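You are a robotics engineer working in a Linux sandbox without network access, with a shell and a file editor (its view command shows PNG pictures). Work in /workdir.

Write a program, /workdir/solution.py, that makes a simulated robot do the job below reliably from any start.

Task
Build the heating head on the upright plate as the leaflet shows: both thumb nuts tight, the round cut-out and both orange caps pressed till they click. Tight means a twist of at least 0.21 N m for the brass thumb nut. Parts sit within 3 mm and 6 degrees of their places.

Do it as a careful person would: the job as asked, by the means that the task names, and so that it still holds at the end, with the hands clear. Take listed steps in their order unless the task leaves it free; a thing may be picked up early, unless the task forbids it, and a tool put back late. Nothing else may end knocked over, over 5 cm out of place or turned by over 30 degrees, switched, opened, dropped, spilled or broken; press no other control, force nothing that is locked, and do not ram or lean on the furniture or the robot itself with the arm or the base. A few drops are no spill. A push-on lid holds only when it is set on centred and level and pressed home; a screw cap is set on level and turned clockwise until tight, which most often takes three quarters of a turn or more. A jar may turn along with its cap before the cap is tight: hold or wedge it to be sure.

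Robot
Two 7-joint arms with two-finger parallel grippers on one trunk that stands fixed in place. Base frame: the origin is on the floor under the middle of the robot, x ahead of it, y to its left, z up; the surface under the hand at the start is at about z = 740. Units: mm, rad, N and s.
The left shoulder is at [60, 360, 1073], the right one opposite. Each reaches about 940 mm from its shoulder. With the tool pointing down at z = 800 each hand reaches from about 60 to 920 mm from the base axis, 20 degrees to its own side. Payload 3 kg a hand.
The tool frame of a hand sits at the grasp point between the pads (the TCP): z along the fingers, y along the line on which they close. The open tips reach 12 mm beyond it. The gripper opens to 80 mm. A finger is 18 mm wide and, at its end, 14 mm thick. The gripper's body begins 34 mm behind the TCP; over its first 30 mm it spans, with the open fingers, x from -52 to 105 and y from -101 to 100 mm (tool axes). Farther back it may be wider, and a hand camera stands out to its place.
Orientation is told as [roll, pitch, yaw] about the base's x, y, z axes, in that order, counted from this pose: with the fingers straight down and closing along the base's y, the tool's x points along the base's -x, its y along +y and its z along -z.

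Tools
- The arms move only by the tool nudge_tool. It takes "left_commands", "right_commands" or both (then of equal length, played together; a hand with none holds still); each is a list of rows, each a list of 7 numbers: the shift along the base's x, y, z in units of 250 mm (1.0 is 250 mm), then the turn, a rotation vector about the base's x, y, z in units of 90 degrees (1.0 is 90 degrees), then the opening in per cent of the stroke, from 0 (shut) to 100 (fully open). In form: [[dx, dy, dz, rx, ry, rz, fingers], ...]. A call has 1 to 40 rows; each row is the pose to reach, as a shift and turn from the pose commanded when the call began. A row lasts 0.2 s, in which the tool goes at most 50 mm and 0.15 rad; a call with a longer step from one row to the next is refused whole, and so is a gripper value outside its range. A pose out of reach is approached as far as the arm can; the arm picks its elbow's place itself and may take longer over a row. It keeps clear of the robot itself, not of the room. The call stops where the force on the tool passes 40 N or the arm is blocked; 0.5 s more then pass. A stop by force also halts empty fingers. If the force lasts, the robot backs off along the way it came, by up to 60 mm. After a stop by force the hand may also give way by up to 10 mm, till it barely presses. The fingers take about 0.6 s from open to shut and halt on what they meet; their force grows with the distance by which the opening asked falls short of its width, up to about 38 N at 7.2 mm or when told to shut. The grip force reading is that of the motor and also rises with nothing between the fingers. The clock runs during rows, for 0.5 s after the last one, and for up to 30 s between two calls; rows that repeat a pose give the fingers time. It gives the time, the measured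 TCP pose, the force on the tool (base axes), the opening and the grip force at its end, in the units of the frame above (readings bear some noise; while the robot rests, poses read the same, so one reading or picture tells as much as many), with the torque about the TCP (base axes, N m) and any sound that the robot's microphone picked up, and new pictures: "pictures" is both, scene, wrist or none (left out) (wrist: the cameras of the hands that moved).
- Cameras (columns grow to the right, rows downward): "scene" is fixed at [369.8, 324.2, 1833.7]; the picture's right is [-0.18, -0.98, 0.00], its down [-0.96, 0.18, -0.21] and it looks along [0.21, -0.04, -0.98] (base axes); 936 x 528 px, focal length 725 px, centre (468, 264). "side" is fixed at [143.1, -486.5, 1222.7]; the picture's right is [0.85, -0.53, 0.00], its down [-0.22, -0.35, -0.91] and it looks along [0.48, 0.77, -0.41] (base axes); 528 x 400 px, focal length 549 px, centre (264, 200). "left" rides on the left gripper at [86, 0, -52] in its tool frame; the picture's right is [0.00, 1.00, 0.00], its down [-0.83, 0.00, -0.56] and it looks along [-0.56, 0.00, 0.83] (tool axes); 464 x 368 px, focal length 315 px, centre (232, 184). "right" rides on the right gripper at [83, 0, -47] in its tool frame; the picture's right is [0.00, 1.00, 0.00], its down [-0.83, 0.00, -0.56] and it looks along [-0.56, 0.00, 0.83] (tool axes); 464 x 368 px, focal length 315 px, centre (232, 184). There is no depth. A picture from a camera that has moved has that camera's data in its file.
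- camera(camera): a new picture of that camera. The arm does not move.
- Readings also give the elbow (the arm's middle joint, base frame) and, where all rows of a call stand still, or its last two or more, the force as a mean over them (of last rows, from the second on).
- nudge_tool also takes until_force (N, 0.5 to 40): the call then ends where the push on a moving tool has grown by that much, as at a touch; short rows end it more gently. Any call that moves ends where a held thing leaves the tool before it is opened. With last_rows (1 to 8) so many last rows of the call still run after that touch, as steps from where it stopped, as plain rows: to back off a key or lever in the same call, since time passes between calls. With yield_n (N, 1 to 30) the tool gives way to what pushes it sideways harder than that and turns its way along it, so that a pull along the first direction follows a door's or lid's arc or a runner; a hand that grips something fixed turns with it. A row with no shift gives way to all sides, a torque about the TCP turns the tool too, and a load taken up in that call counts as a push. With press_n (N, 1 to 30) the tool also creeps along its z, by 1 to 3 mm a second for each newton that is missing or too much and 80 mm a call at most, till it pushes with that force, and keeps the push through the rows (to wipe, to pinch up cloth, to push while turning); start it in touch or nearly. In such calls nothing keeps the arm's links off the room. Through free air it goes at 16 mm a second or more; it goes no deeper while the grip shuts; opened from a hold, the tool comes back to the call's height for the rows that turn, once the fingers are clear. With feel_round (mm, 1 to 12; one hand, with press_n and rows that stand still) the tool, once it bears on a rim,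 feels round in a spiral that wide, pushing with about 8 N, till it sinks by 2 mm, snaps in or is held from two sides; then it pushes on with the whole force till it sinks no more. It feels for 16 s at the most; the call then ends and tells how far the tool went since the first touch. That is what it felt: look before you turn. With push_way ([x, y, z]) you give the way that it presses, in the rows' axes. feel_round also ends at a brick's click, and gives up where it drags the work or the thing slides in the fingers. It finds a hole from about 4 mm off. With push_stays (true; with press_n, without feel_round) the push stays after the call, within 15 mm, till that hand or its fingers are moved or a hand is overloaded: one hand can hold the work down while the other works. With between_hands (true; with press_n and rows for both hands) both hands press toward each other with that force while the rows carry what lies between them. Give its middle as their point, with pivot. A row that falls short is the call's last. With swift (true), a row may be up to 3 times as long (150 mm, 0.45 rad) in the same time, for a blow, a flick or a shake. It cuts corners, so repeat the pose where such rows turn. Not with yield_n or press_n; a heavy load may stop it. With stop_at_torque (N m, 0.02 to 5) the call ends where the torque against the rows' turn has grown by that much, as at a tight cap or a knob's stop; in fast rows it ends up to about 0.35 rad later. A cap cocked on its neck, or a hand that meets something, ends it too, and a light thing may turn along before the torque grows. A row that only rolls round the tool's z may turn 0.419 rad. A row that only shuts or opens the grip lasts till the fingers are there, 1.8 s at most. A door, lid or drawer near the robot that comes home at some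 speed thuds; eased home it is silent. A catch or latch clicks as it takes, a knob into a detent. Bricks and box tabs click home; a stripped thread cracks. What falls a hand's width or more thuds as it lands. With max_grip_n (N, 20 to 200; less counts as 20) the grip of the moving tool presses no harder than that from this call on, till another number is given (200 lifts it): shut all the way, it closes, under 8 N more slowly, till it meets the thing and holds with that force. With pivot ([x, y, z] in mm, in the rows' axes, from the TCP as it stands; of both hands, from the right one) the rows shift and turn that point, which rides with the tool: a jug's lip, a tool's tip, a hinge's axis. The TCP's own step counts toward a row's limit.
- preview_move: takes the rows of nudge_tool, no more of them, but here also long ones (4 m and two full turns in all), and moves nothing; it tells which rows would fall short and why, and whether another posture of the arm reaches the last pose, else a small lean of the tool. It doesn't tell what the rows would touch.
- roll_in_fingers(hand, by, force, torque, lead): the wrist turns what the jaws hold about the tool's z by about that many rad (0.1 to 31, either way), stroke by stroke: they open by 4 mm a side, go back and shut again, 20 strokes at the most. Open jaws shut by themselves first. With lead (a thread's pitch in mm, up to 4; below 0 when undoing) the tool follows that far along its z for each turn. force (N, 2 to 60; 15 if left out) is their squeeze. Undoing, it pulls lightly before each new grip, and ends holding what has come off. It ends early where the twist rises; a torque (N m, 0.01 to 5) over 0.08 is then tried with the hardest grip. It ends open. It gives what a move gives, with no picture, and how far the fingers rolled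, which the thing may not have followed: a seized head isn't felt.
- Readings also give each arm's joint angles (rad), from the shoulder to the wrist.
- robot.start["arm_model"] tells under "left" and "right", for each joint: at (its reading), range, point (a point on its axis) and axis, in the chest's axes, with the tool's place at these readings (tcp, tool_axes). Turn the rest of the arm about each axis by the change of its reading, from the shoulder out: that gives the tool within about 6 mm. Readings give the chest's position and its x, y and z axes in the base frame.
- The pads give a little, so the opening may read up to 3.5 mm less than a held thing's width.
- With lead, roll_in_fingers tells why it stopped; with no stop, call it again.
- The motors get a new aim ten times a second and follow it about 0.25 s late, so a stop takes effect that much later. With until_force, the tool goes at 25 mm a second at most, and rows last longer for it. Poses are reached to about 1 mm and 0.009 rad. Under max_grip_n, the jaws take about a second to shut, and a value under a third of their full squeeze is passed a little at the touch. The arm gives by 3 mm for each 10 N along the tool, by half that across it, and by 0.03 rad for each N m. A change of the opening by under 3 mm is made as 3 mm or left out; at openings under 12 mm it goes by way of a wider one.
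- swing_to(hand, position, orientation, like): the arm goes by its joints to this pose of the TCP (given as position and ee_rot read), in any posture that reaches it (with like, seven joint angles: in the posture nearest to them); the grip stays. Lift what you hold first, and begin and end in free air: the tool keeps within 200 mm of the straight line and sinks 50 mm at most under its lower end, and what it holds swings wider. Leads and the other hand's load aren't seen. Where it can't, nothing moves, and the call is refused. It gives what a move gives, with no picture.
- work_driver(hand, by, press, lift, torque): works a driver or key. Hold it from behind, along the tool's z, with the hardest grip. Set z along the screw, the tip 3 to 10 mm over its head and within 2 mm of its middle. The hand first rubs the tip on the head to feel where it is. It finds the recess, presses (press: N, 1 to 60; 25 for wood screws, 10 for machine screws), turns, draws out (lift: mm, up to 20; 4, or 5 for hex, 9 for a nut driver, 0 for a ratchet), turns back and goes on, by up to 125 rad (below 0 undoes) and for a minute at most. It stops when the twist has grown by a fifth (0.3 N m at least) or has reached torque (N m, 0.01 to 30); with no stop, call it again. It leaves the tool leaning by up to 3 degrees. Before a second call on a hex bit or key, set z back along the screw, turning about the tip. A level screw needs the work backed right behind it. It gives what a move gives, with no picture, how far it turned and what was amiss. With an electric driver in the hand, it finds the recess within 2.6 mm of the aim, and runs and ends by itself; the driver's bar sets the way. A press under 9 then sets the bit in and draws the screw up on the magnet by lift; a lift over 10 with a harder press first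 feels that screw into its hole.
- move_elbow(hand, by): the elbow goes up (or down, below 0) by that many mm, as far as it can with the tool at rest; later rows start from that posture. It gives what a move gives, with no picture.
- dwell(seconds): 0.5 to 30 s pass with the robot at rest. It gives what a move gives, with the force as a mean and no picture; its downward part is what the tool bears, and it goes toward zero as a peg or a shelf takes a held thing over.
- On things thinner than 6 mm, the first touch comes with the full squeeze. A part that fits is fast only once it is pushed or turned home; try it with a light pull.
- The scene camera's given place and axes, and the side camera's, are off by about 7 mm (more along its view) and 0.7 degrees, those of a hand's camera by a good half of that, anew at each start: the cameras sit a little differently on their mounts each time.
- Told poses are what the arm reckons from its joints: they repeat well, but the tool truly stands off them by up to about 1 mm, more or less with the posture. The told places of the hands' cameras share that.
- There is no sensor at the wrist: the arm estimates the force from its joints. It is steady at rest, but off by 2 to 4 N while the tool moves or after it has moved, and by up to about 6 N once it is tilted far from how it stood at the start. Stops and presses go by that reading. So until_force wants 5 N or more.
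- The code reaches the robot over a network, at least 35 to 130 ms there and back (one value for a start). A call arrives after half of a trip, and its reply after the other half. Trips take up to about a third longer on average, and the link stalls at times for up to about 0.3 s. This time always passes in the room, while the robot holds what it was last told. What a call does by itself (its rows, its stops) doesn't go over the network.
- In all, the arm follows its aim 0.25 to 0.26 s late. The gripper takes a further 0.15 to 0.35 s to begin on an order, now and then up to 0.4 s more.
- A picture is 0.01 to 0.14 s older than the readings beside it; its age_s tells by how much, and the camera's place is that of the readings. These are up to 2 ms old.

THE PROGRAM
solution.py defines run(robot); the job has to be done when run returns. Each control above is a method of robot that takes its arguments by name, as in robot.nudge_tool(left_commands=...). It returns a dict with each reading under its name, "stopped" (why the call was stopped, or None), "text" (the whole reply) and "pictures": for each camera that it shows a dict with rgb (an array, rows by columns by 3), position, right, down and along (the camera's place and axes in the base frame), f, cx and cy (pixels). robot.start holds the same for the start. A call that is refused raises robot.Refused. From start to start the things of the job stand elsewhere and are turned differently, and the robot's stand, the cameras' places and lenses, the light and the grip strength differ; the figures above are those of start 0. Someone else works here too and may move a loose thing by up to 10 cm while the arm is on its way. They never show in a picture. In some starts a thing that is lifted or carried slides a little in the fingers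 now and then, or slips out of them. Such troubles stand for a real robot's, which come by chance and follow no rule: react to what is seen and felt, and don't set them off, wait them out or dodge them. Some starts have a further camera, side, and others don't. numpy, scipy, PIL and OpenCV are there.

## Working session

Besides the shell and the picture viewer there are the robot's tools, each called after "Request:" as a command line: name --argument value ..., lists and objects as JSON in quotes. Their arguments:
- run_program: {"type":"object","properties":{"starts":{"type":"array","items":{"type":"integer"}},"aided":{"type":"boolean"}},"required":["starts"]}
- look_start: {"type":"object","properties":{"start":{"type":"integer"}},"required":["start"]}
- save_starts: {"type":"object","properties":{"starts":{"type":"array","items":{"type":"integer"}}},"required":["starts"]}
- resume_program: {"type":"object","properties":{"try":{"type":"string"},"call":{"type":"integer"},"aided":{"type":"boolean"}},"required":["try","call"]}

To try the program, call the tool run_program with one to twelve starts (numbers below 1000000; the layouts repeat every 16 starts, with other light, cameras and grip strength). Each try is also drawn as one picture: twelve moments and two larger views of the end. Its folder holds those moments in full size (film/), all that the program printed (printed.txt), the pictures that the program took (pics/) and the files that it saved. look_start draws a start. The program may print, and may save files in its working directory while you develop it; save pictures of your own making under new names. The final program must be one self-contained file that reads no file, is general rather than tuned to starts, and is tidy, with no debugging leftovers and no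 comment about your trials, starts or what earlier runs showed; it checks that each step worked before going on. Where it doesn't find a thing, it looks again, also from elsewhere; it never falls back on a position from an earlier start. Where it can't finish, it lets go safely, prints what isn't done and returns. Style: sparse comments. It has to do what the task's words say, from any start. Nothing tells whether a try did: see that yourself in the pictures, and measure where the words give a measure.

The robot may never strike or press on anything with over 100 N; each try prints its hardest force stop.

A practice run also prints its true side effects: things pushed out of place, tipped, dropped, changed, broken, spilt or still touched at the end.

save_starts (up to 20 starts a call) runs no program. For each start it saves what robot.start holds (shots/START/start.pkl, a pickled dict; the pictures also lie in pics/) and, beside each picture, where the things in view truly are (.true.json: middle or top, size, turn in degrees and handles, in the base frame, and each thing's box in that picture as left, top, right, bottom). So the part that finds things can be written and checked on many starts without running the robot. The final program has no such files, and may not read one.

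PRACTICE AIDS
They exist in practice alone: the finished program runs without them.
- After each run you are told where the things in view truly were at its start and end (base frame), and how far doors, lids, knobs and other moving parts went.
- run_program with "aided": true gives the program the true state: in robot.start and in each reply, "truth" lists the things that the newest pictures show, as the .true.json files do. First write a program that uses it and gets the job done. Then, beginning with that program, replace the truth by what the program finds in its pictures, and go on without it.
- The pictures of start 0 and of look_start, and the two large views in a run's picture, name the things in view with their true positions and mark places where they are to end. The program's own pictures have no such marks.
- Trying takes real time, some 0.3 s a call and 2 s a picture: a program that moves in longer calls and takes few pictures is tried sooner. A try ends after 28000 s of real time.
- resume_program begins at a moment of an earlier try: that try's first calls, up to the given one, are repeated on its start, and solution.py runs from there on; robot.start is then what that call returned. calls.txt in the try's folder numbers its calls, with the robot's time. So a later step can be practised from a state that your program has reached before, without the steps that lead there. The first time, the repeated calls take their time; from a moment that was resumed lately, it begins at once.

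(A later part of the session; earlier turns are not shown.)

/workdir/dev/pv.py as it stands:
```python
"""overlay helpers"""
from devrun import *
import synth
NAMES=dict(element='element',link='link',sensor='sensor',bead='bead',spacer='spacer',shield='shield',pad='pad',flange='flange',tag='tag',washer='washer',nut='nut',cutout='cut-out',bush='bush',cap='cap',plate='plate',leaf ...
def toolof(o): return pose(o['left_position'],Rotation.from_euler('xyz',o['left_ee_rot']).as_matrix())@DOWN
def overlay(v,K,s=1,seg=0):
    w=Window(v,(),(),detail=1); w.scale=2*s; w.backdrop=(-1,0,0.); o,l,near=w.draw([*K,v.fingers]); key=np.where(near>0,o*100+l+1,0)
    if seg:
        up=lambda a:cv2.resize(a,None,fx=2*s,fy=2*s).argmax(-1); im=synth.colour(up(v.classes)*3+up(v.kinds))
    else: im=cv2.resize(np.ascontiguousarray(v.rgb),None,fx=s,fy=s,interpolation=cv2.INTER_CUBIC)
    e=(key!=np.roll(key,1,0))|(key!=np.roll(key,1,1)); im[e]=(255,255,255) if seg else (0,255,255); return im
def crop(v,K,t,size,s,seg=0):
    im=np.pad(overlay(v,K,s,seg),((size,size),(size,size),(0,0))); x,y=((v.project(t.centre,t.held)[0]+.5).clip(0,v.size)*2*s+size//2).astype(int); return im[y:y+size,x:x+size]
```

View /workdir/v/a.png

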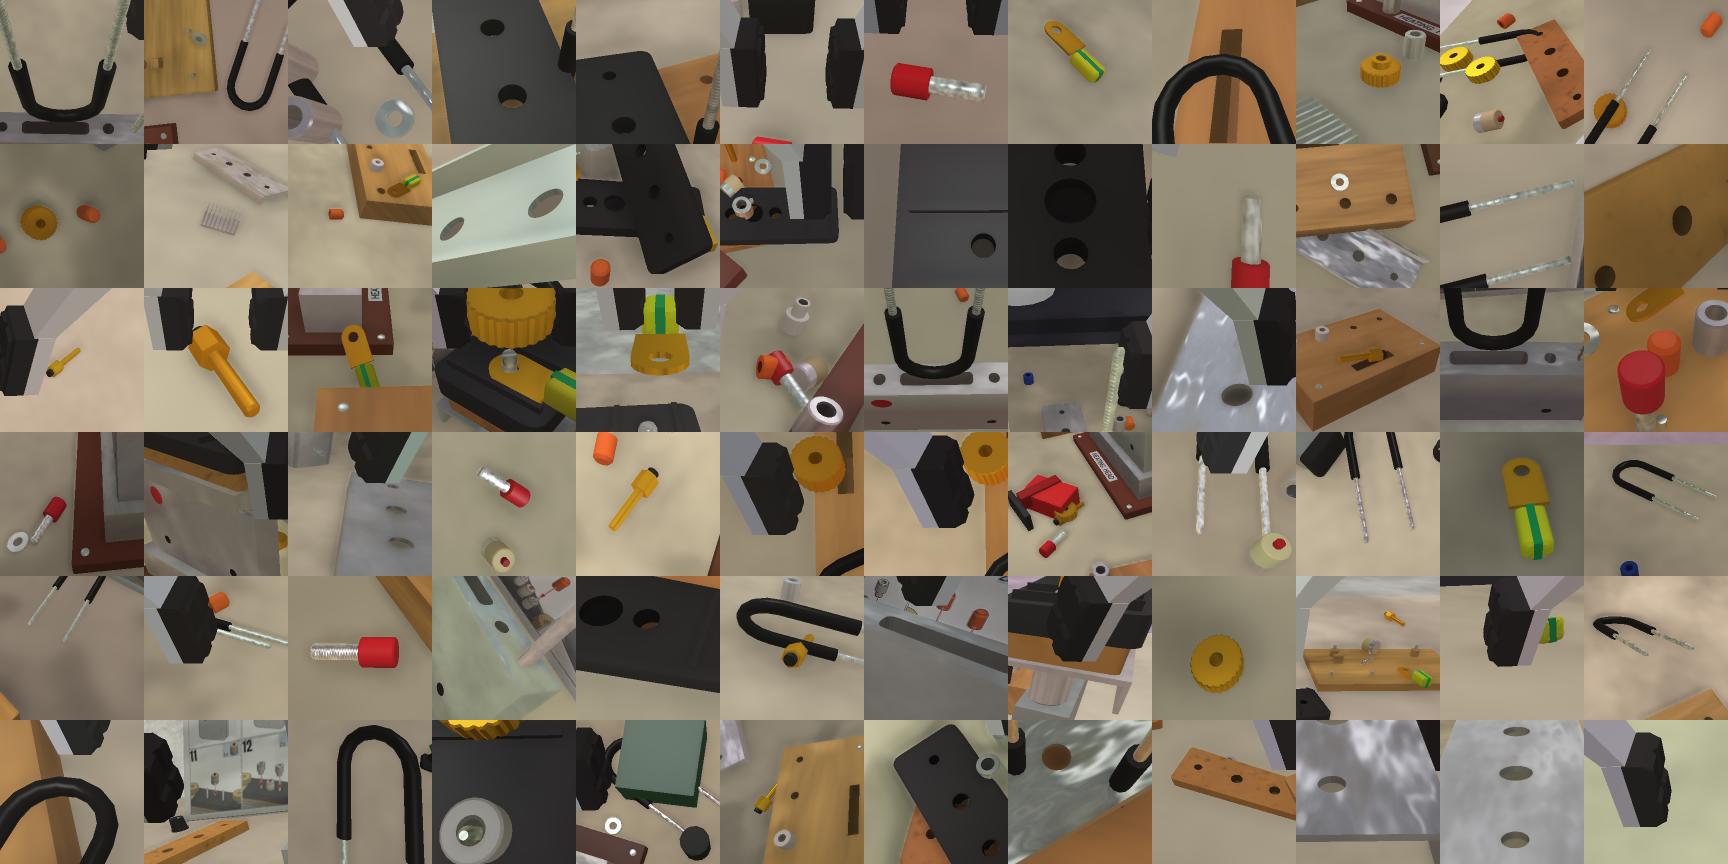

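```bash
cd /workdir/dev; cat /tmp/syn.log | tail -5; ls data | sed 's/_[0-9]*\..*//' | sort | uniq -c; ps aux | grep python | head; wc -l ../src/*
```

```text
agent    10270  0.0  0.0   4320  2660 ?        S    04:22   0:00 grep python
  336 ../src/a_shapes.py
  148 ../src/b_arm.py
  274 ../src/c_sight.py
  399 ../src/d_plan.py
  194 ../src/e_scene.py
  278 ../src/f_bench.py
  318 ../src/g_job.py
 1947 totalls: cannot access 'data': No such file or directory
```

```bash
cd /workdir/dev; cat joblab.py; cat net.py
```

```text
"""labels for the pictures of job runs: joblab.py show RUN n,n.. | gen RUN.."""
from devrun import *
import pv,rv,synth
from lib import sheet
IGN=66; C=CLASSES.index
BALL=lathe('bead',[(np.sin(a),-np.cos(a)) for a in np.linspace(0,np.pi,7)],count=12)
def ball(c,r): return Thing('x',shift(*c),False,Mesh(BALL.triangles*r,IGN))
def short(x): return [k for k,v in pv.NAMES.items() if x['name'].endswith(v)][0]
def tl(P): return angle_between(P[:3,2],Z)/DEG
def tilt_off(name,P,x):
    a=tl(P); return min(abs(a-x['tilt']),abs(180-a-x['tilt'])) if name in EITHER_WAY_UP else abs(a-x['tilt'])
def mk(n,P,h=False,sc=0): t=Thing(n,P,h); t.score=sc; return t
EXTRA=('nut','cap','cutout')
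class Run:
    def __init__(s,run):
        s.L=harness.load(run,False); s.S=[v for k,v in s.L if k=='state']; s.pics={v['n']:v for k,v in s.L if k=='pic'}
        seen={}
        for st in s.S:
            for n,P,h,sc,hd in st['things']:
                if n in HOLDS and not hd: seen[P.tobytes()]=(mk(n,P,h,sc),st['n'])
        s.pool=list(seen.values())
    def scene(s,n):
        st=rv.state_for(s.L,n); v,K=rv.view_of(s.L,n,st); s.pics[n].pop('rgb'); heads=[t for t,x in zip(K,st['things']) if x[4]]
        fix=[t for t in K if t.name not in HOLDS and t not in heads]; plate=heads[0]; head=[plate]; loose=[]; held=None; U=[]; used=[]
        def seat(name,c):
            for sp in STEPS:
                if sp.name==name:
                    t=Thing(name,plate.pose@pose(sp.seat)); t.place=pose(sp.seat)
                    if norm(t.centre-c)<(3.2 if name!='tag' else 6): return t
        holding=[t for t in K if t.held]
        for x in v.truth or []:
            name,c=short(x),np.array(x['centre']); t=seat(name,c); used.append((name,c))
            if t and x['tilt']%180<8 or t and name in EITHER_WAY_UP and x['tilt']>172:
                if name=='sensor': t.place=t.place@turn(Z,x['yaw']*DEG-heading(plate.pose[:3,0]))
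                own=[h for h in heads if h.name==name and norm(h.centre-c)<3]
                if own and name=='tag': t.place=inverse(plate.pose)@own[0].pose
                head.append(t); continue
            if norm(c-v.tool[:3,3])<(70 if name in LARGE else 35) and c[2]>TABLE+20 and holding and holding[0].name==name:
                cand=[holding[0]]+[t for t,m in s.pool if t.held and t.name==name and abs(m-n)<25]
                e=[norm(apply(v.tool,t.centre)-c)+.15*tilt_off(name,v.tool@t.pose,x)+.3*(i>0) for i,t in enumerate(cand)]
                if min(e)<3.0: held=mk(name,cand[np.argmin(e)].pose,True); continue
            else:
                if name=='washer' and 30<x['tilt']<70 and abs(c[2]-754)<2:
                    b=[t for t in K if t.name=='board']; pts=b[0].mesh.triangles.reshape(-1,3); pts=pts[(pts[:,2]>755)&(np.linalg.norm((pts-c)[:,:2],axis=1)<22)]
                    if len(pts):
                        P=pose(c+(0,0,.3))@turn(Z,heading(c-pts.mean(0)))@turn(Y,x['tilt']*DEG)@shift(z=-.9); loose.append(mk(name,P)); continue
                cand=[t for t,m in s.pool if not t.held and t.name==name and norm(t.centre-c)<2.6 and tilt_off(name,t.pose,x)<8]
                if cand: b=max(cand,key=lambda t:t.score-.1*norm(t.centre-c)); loose.append(mk(name,b.pose)); continue
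                if x['tilt']<3 and name not in LARGE+('tag',): loose.append(mk(name,pose(c-MESHES[name].corners.mean(0)))); continue
            U.append(ball(c,norm(np.ptp(MESHES[name].corners,axis=0))/2+3))
        odd=[]
        for name in EXTRA:
            w=lambda t:apply(v.tool,t.centre) if t.held else t.centre
            c=[t for t in K if t.name==name and not any(norm(w(t)-p)<(9 if m==name else 6) for m,p in used) and (t.held or t in heads or t.centre[2]<775 and t.score>.5 and t.centre[0]>295 and t.centre[1]>-150)]
            if not c: odd.append(name); continue
            t=max(c,key=lambda t:t.score+2*t.held+(t in heads))
            if t.held: held=t
            elif t in heads: t.place=inverse(plate.pose)@t.pose; q=seat(name,t.centre); head.append(q or t)
            else:
                loose.append(t)
                if t.score<.65: odd.append(name)
        others=fix+loose+[held]*bool(held)
        whole=Thing('head',plate.pose,shape=join([p.shape.at(p.place) for p in head])); fit([whole],windows_on([whole],[v],others,detail=2),(1,1,.7,.004,.015,.015),(3,2,1.2),play=.05)
        for p in head: p.pose=whole.pose@p.place
        K=others+head; weak=[]
        for t in K:
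            W=windows_on([t],[v],K,detail=2)
            if not W: continue
            t.score,area=agreement(t,W)
            if area<8: continue
            if t is not plate:
                spread=(.5,.5,.3,.012,.012,.15 if t.name in('tag','sensor') else .01) if t in head else (.4,.3,.6,.01,.02,.01) if t.held else (.7,.7,.5,.01,.01,.01)
                P=t.pose; fit([t],W,spread,(2,1.5,1.2),play=.05); sc=agreement(t,W)[0]
                if sc<t.score-.01: t.pose=P
                else: t.score=sc
            if t.score<.45 and t.name in HOLDS: weak.append(t)
        for t in list(weak):
            if t.name in EXTRA and t in loose and t.score<.2 and not any(m==t.name and norm(t.centre-p)<4 for m,p in used): K.remove(t); weak.remove(t); U.append(ball(t.centre,20)); odd.append(t.name)
        return v,K,U,odd,weak
def labels(v,K,unknown=(),odd=(),weak=()):
    w=Window(v,(),(),detail=1); w.scale=4; w.backdrop=(-1,0,0.)
    o,l,near=w.draw([*K,v.fingers]); l=np.where(near>0,l,0).astype('u1')
    P=cv2.resize(v.classes,None,fx=4,fy=4,interpolation=cv2.INTER_LINEAR); best=P.argmax(-1); fg=P[...,0]<128
    u,r=np.meshgrid((np.arange(l.shape[1])+.5)/4-.5,(np.arange(l.shape[0])+.5)/4-.5); cam=v.camera()
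    ray=np.dstack([(u-v.centre[0])/v.focal,(r-v.centre[1])/v.focal,np.ones_like(u)])@cam[:3,:3].T
    G=cam[:3,3]+ray*((TABLE-cam[2,3])/np.minimum(ray[...,2],-1e-3))[...,None]
    D=lambda m,k:cv2.dilate(m.astype('u1'),cv2.getStructuringElement(cv2.MORPH_ELLIPSE,(2*k+1,2*k+1)))>0
    free=near==0; other=free&(G[...,1]<-60)&~D(l>2,6); onT=(G[...,0]>290)&(G[...,0]<1000)&(G[...,1]>-750)
    out=l.copy(); keep=np.isin(best,[C('wood'),C('leaflet'),C('base')])
    out[other&fg&onT]=np.where(keep,best*3,C('clutter')*3)[other&fg&onT]
    wood=other&(best==C('wood')); out[other&D(wood,3)&D(~wood,3)]=IGN; out[other&(best==C('leaflet'))]=IGN
    out[other&~onT&fg]=IGN; out[other&(np.abs(P[...,0]-128.)<70)]=IGN
    out[free&D(l//3==C('leaflet'),4)]=IGN
    lf=[t for t in K if t.name=='leaflet']; U=list(unknown)+[Thing('x',t.pose,False,Mesh(prism(rectangle(165,175)+(160,0),0,3,'bead').triangles,IGN)+Mesh(prism(rectangle(90,175)+(220,0),0,230,'bead').triangles,IGN)) for t in lf]
    if U:
        _,_,n2=w.draw(U); out[(n2>near)&((l//3!=C('leaflet'))|(n2>near*1.3))&(~free|~other|fg)]=IGN
        _,_,n3=w.draw(list(unknown)); out[n3>near]=IGN
    for n in odd: out[D((P[...,C(n)]>60)&~D((l>5)&(l//3!=C('wood'))&(l//3!=C('base')),3)&(G[...,0]>290)&(G[...,1]<950),12)]=IGN
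    for t in weak:
        m=o==K.index(t); out[D(m,2)&D(~m,2)]=IGN
    return out
def paint(l): return np.where((l==IGN)[...,None],np.array([0,90,90],'u1'),synth.colour(np.where(l==IGN,0,l)))
def white(v): return (v.rgb*v.mount.gains).clip(0,255).astype('u1')
RARE=np.array([0,.02,.03,.06,1,.03,.5,1,1,.8,1.3,.2,.12,.12,1.2,2,.7,1.5,1,1,.02,.12,0])
def crops(v,lab,r,n):
    im=white(v); cl=np.minimum(lab[2::4,2::4]//3,22); cnt=np.bincount(cl.ravel(),minlength=23); p=(RARE/np.sqrt(cnt+16))[cl]
    err=(1-np.take_along_axis(v.classes,np.minimum(cl,21)[...,None],-1)[...,0]/255)*(cl<22); err=cv2.erode(err,np.ones((2,2)))**2
    e=err*(RARE[cl]+RARE[v.classes.argmax(-1)]+.03); p=(p/(p.sum()+1e-9)+e/(e.sum()+30)).ravel()+1e-9; out=[]
    for i in r.choice(len(p),n,p=p/p.sum()):
        y,x=(np.array(divmod(i,cl.shape[1]))*2+r.normal(0,18,2)-72).astype(int).clip(0,(368-144,464-144))
        out.append((cv2.imencode('.jpg',im[y:y+144,x:x+144],[cv2.IMWRITE_JPEG_QUALITY,98,cv2.IMWRITE_JPEG_SAMPLING_FACTOR,cv2.IMWRITE_JPEG_SAMPLING_FACTOR_444])[1].tobytes(),cv2.imencode('.png',lab[2*y:2*y+288,2*x:2*x+288])[1].tobytes()))
    return out
if __name__=='__main__':
    if sys.argv[1]=='show':
        R=Run(sys.argv[2]); cols=[]
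        for n in eval(sys.argv[3]+','):
            v,K,U,odd,weak=R.scene(n); print(n,len(U),odd,[d(t) for t in weak]); lab=labels(v,K,U,odd,weak); cols.append(np.vstack([pv.overlay(v,K,1),paint(lab)[::2,::2]]))
        cv2.imwrite('/workdir/v/a.png',np.hstack(cols)[...,::-1])
    else:
        r=np.random.default_rng(1)
        for run in sys.argv[2:]:
            R=Run(run); A=[]; last=R.S[-1]['n']; dull=0
            for n,p in R.pics.items():
                if n<4 or n>last or not p.get('truth'): continue
                v,K,U,odd,weak=R.scene(n); close=min(norm(v.camera()[:3,3]-(apply(v.tool,t.centre) if t.held else t.centre)) for t in K if t.name in HOLDS)<190
                A+=crops(v,labels(v,K,U,odd,weak),r,12 if close else 7)
            A=[A[i] for i in r.permutation(len(A))]
            for f in glob.glob(f'/workdir/data/real_j{run}_*.pkl'): os.remove(f)
            k=max(1,round(len(A)/400))
            for i in range(k): pickle.dump(A[i::k],open(f'/workdir/data/real_j{run}_{i}.pkl','wb'))
            print(run,len(A),f'{time.process_time():.0f}s',flush=True)
import os; os.environ['OPENBLAS_NUM_THREADS']='1'
import sys,time,pickle,glob
import numpy as np, cv2
cv2.setNumThreads(1)
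from scipy.linalg.blas import sgemm
f4=np.float32
NC=22
C1,C2,C3,C4=24,32,40,40
SHAPES=dict(stem=(9,12,C1),e1=(9,C1,C1),dn2=(1,4*C1,C2),e2=(9,C2,C2),dn3=(1,4*C2,C3),e3=(9,C3,C3),dn4=(1,4*C3,C4),e4=(9,C4,C4),f4=(9,C4,C4),
            up3=(1,C4,C3),d3=(9,C3,C3),up2=(1,C3,C2),d2=(9,C2,C2),up1=(1,C2,C1),d1=(9,C1,32),head=(1,32,NC+3))
def init(r):
    P={}
    for k,(t,a,b) in SHAPES.items():
        g=.5 if k[0] in 'ef' or k in('d3','d2') or k[:2]=='up' else 1
        P[k]=(r.normal(0,g*np.sqrt(2/(t*a)),(t,a,b))).astype(f4); P[k+'b']=np.zeros(b,f4)
    return P
def s2d(x): n,h,w,c=x.shape; return x.reshape(n,h//2,2,w//2,2,c).transpose(0,1,3,2,4,5).reshape(n,h//2,w//2,4*c)
def d2s(x): n,h,w,c=x.shape; return x.reshape(n,h,w,2,2,c//4).transpose(0,1,3,2,4,5).reshape(n,2*h,2*w,c//4)
def padflat(x):
    n,h,w,c=x.shape; m=n*(h+1)*(w+1); b=np.zeros((m+2*(w+2),c),f4); b[w+2:w+2+m].reshape(n,h+1,w+1,c)[:,:h,:w]=x; return b,m
def offs(w): return [(dy*(w+1)+dx) for dy in range(3) for dx in range(3)]
CH=1024
class Net:
    def __init__(s,P): s.P=P; s.G={k:np.zeros_like(v) for k,v in P.items()}
    def conv(s,k,x):
        W=s.P[k]; n,h,w,c=x.shape
        if len(W)==1:
            x=np.ascontiguousarray(x).reshape(-1,c); s.c[k]=x; y=x@W[0]; y+=s.P[k+'b']; return y.reshape(n,h,w,-1)
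        b,m=padflat(x); s.c[k]=b; y=np.empty((m,W.shape[2]),f4); y[:]=s.P[k+'b']; O=offs(w); ch=min(CH,900000//(W.shape[1]*W.shape[2]))
        for a in range(0,m,ch):
            e=min(m,a+ch); yy=y[a:e].T
            for t,o in enumerate(O): sgemm(1.,W[t].T,b[a+o:e+o].T,1.,yy,overwrite_c=1)
        return y.reshape(n,h+1,w+1,-1)[:,:h,:w]
    def back(s,k,g,need=True):
        W=s.P[k]; n,h,w,c=g.shape; b=s.c[k]; G=s.G[k]
        if len(W)==1:
            g=np.ascontiguousarray(g).reshape(-1,c); G[0]+=b.T@g; s.G[k+'b']+=np.ones(len(g),f4)@g; return (g@W[0].T).reshape(n,h,w,-1)
        gb,m=padflat(g); O=offs(w); s.G[k+'b']+=np.ones(len(gb),f4)@gb; y=np.zeros((m,W.shape[1]),f4) if need else None; WT=np.ascontiguousarray(W.transpose(0,2,1)); ch=min(CH,900000//(W.shape[1]*W.shape[2]))
        for a in range(0,m,ch):
            e=min(m,a+ch); gg=gb[a+w+2:e+w+2].T
            for t,o in enumerate(O): sgemm(1.,gg,b[a+o:e+o].T,1.,G[t].T,trans_b=1,overwrite_c=1)
            if need:
                yy=y[a:e].T
                for t,o in enumerate(O): sgemm(1.,WT[8-t].T,gb[a+o:e+o].T,1.,yy,overwrite_c=1)
        return y.reshape(n,h+1,w+1,-1)[:,:h,:w] if need else None
    def relu(s,k,y): y=np.maximum(y,f4(0)); s.c[k+'r']=y; return y
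    def res(s,k,x): return s.relu(k,s.conv(k,x)+x)
    def up(s,k,x,e):
        y=s.conv(k,x); n,h,w,c=y.shape; return (e.reshape(n,h,2,w,2,c)+y[:,:,None,:,None]).reshape(e.shape)
    def forward(s,x):
        s.c={}
        e1=s.res('e1',s.relu('stem',s.conv('stem',s2d(x))))
        e2=s.res('e2',s.relu('dn2',s.conv('dn2',s2d(e1))))
        e3=s.res('e3',s.relu('dn3',s.conv('dn3',s2d(e2))))
        e4=s.res('f4',s.res('e4',s.relu('dn4',s.conv('dn4',s2d(e3)))))
        d=s.res('d2',s.up('up2',s.res('d3',s.up('up3',e4,e3)),e2))
        return s.conv('head',s.relu('d1',s.conv('d1',s.up('up1',d,e1))))
    def backward(s,g):
        R=lambda k,g:g*(s.c[k+'r']>0)
        def res(k,g): g=R(k,g); return s.back(k,g)+g
        def pool(g): g=g[:,::2]+g[:,1::2]; return g[:,:,::2]+g[:,:,1::2]
        g1=s.back('d1',R('d1',s.back('head',g)))
        g2=res('d2',s.back('up1',pool(g1))); g3=res('d3',s.back('up2',pool(g2)))
        g=res('e4',res('f4',s.back('up3',pool(g3))))
        g=res('e3',d2s(s.back('dn4',R('dn4',g)))+g3)
        g=res('e2',d2s(s.back('dn3',R('dn3',g)))+g2)
        g=res('e1',d2s(s.back('dn2',R('dn2',g)))+g1)
        s.back('stem',R('stem',g),False)
MIX=np.array([[1,1,1],[6,-6,0],[3,3,-6]],f4).T
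def features(rgb): return np.log((rgb.astype(f4)+30)/np.array([170,160,145],f4))@MIX
def softmax(z): z=np.exp(z-z.max(-1,keepdims=True)); return z/z.sum(-1,keepdims=True)
def predict(P,rgb):
    z=Net(P).forward(features(rgb)[None])[0]; return softmax(z[...,:NC]),softmax(z[...,NC:])
NOISE=np.random.default_rng(0).normal(size=(512,512,4)).astype(f4)
def augment(im,r,real=False):
    x=im.astype(f4)
    if r.random()<(.25 if real else .7): x=cv2.GaussianBlur(x,(0,0),r.uniform(.3,1.0 if real else 1.45))
    if r.random()<(.1 if real else .35): x=cv2.addWeighted(x,1+(k:=r.uniform(.2,1)),cv2.GaussianBlur(x,(0,0),r.uniform(.7,1.5)),-k,0)
    k=.7 if real else 1; sat=1+r.normal(0,.08*k); M=(np.eye(3)*sat+(1-sat)/3)*np.exp(r.normal(0,.012,3)+r.normal(0,.015)*np.array([1,0,-1])+r.normal(0,.10*k))
    x=cv2.transform(x,np.c_[M.T,np.full(3,r.normal(0,5*k))]); h,w=x.shape[:2]; a,b=r.integers(0,512-h,2); n=NOISE[a:a+h,b:b+w]
    n=n[...,:3]*f4(r.uniform(0,1))+n[...,3:]*f4(r.uniform(.3,1))
    if r.random()<.5: n=cv2.GaussianBlur(n,(0,0),r.uniform(.4,.8))*f4(1.5)
    x+=n*f4(r.uniform(0,1)**1.5*(3 if real else 5.5)); return x.clip(0,255)
CW=np.array([.35,.7,.6,.8,2.2,.6,1.2,1.8,1.8,1.5,2,1,.8,1,1.6,2.6,1.2,2,1.8,1.8,.35,.7,0],f4)
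class Data:
    def __init__(s,pattern,r,n=6): s.pat,s.r,s.n,s.pool=pattern,r,n,[]
    def get(s):
        if not s.pool:
            F=glob.glob(s.pat)
            for f in s.r.permutation(F)[:s.n]: s.pool+=pickle.load(open(f,'rb'))
            s.pool=[s.pool[i] for i in s.r.permutation(len(s.pool))]
        a,b=s.pool.pop(); return cv2.imdecode(np.frombuffer(a,'u1'),1),cv2.imdecode(np.frombuffer(b,'u1'),0)
CELL={}
def example(im,lab,r,n,real=False):
    x=augment(im,r,real); a,b=r.integers(0,im.shape[0]-n+1,2); x=x[a:a+n,b:b+n]; lab=lab[2*a:2*(a+n),2*b:2*(b+n)]
    if r.random()<.5: x=x[:,::-1]; lab=lab[:,::-1]
    if n not in CELL: i=np.arange(2*n)//4; CELL[n]=(i[:,None]*(n//2)+i)
    m=(n//2)**2; cls=np.minimum(lab//3,NC); c=np.bincount((CELL[n]*(NC+1)+cls).ravel(),minlength=m*(NC+1)).reshape(m,NC+1).astype(f4)/16
    k=np.bincount((CELL[n]*4+np.where((cls<2)|(cls>=20),3,lab%3)).ravel(),minlength=m*4).reshape(m,4).astype(f4)/16
    w=cv2.dilate((c@CW).reshape(n//2,n//2),np.ones((3,3),'u1')).ravel()*(c[:,NC]==0)
    return features(x),c[:,:NC],k[:,:3],w
def ns(G):
    A=G/(np.linalg.norm(G)+1e-12); t=A.shape[0]>A.shape[1]
    if t: A=A.T
    for _ in range(5): B=A@A.T; A=3.4445*A+(-4.775*B+2.0315*B@B)@A
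    return A.T if t else A
def quant(W,step):
    s=np.maximum(np.sqrt((W**2).mean())*step,1e-6); return np.round(W/s).clip(-127,127)*s
def shared(P):
    import mmap
    out={}
    for k,v in P.items(): out[k]=np.frombuffer(mmap.mmap(-1,v.nbytes),f4).reshape(v.shape); out[k][:]=v
    return out
def train(out,minutes,lr,start=None,realp=0.,seed=0,batch=6,n=112,wd=.02):
    import multiprocessing as mp
    P=shared(pickle.load(open(start,'rb')) if start else init(np.random.default_rng(seed))); net=Net(P); G2=shared(net.G); O={}; here,there=mp.Pipe(); child=os.fork()==0
    r=np.random.default_rng([seed,child]); D=Data('/workdir/data/syn_*.pkl',r); DR=Data('/workdir/data/real_*.pkl',r,12); t0=time.time(); step=0; acc=np.zeros((2,3)); last=t0; one=np.ones(NC,f4)
    def work():
        for j in range(batch):
            real=r.random()<realp; x,c,k,w=example(*(DR if real else D).get(),r,n,real)
            z=net.forward(x[None]); sh=z.shape; z=z.reshape(-1,NC+3); e=np.exp(z.clip(-30,30)); p=e[:,:NC]/(e[:,:NC]@one)[:,None]; q=e[:,NC:]/(e[:,NC:]@one[:3])[:,None]; ks=(k@one[:3])[:,None]
            g=np.empty_like(z); g[:,:NC]=p-c; g[:,NC:]=(q*ks-k)*(1+k[:,2:])*f4(.7); g*=w[:,None]/f4(len(w)*batch*2); g+=z*f4(1e-6/len(w)/batch); net.backward(g.reshape(sh))
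            if j<3 and not child: acc[int(real)]+=((w@(c*np.log((c+1e-9)/(p+1e-9)))).sum()/len(w),(w@(k*np.log((k+1e-9)/(q*ks+1e-9)))).sum()/len(w),1)
    if child:
        net.G=G2; here.close()
        try:
            while there.recv(): work(); there.send(1)
        finally: os._exit(0)
    save=lambda:pickle.dump({k:np.array(v) for k,v in P.items()},open(out,'wb'))
    while (fr:=(time.time()-t0)/60/minutes)<1:
        step+=1; a=lr*min(step/100,1,(1-fr)/.7+.01)
        here.send(1); work(); here.recv()
        for k in G2: net.G[k]+=G2[k]; G2[k][:]=0
        gn=np.sqrt(sum((g**2).sum() for g in net.G.values())); ref=gn if step==1 else .98*ref+.02*min(gn,3*ref); sc=f4(min(1,1.5*ref/gn))
        for k in SHAPES:
            g=np.vstack([net.G[k].reshape(-1,SHAPES[k][2]),net.G[k+'b']])*sc; net.G[k][:]=0; net.G[k+'b'][:]=0
            if step==1: O[k]=dict(M=g*0,V=g*0,L=g@g.T,R=g.T@g,QL=np.eye(len(g),dtype=f4),QR=np.eye(g.shape[1],dtype=f4))
            o=O[k]; o['M']+=(g-o['M'])*f4(.06); QL,QR=o['QL'],o['QR']; h=QL.T@g@QR; o['V']+=(h*h-o['V'])*f4(.01); v=o['V']/f4(1-.99**step)
            u=QL@((QL.T@o['M']@QR)/(np.sqrt(v+v.mean()*f4(1e-7))+f4(1e-12)))@QR.T*f4(a)
            P[k]-=u[:-1].reshape(P[k].shape)+f4(a*wd)*P[k]; P[k+'b']-=u[-1]
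            o['L']+=(g@g.T-o['L'])*f4(.01); o['R']+=(g.T@g-o['R'])*f4(.01)
            if step%(10 if step<200 else 50)==3:
                NL,NR=(np.linalg.eigh(o[x].astype(float))[1].astype(f4) for x in 'LR'); o['V']=((NL.T@QL)**2)@o['V']@((QR.T@NR)**2); o['QL'],o['QR']=NL,NR
        if time.time()-last>minutes*10:
            last=time.time(); print(f'{fr:.2f} step {step} syn/real',np.round(acc[:,:2]/(acc[:,2:]+1e-9),4).tolist(),flush=True); acc[:]=0; save()
    save(); here.send(0); print('end',step,np.round(acc[:,:2]/(acc[:,2:]+1e-9),4).tolist())
if __name__=='__main__': train(**eval('dict('+sys.argv[1]+')'))
```

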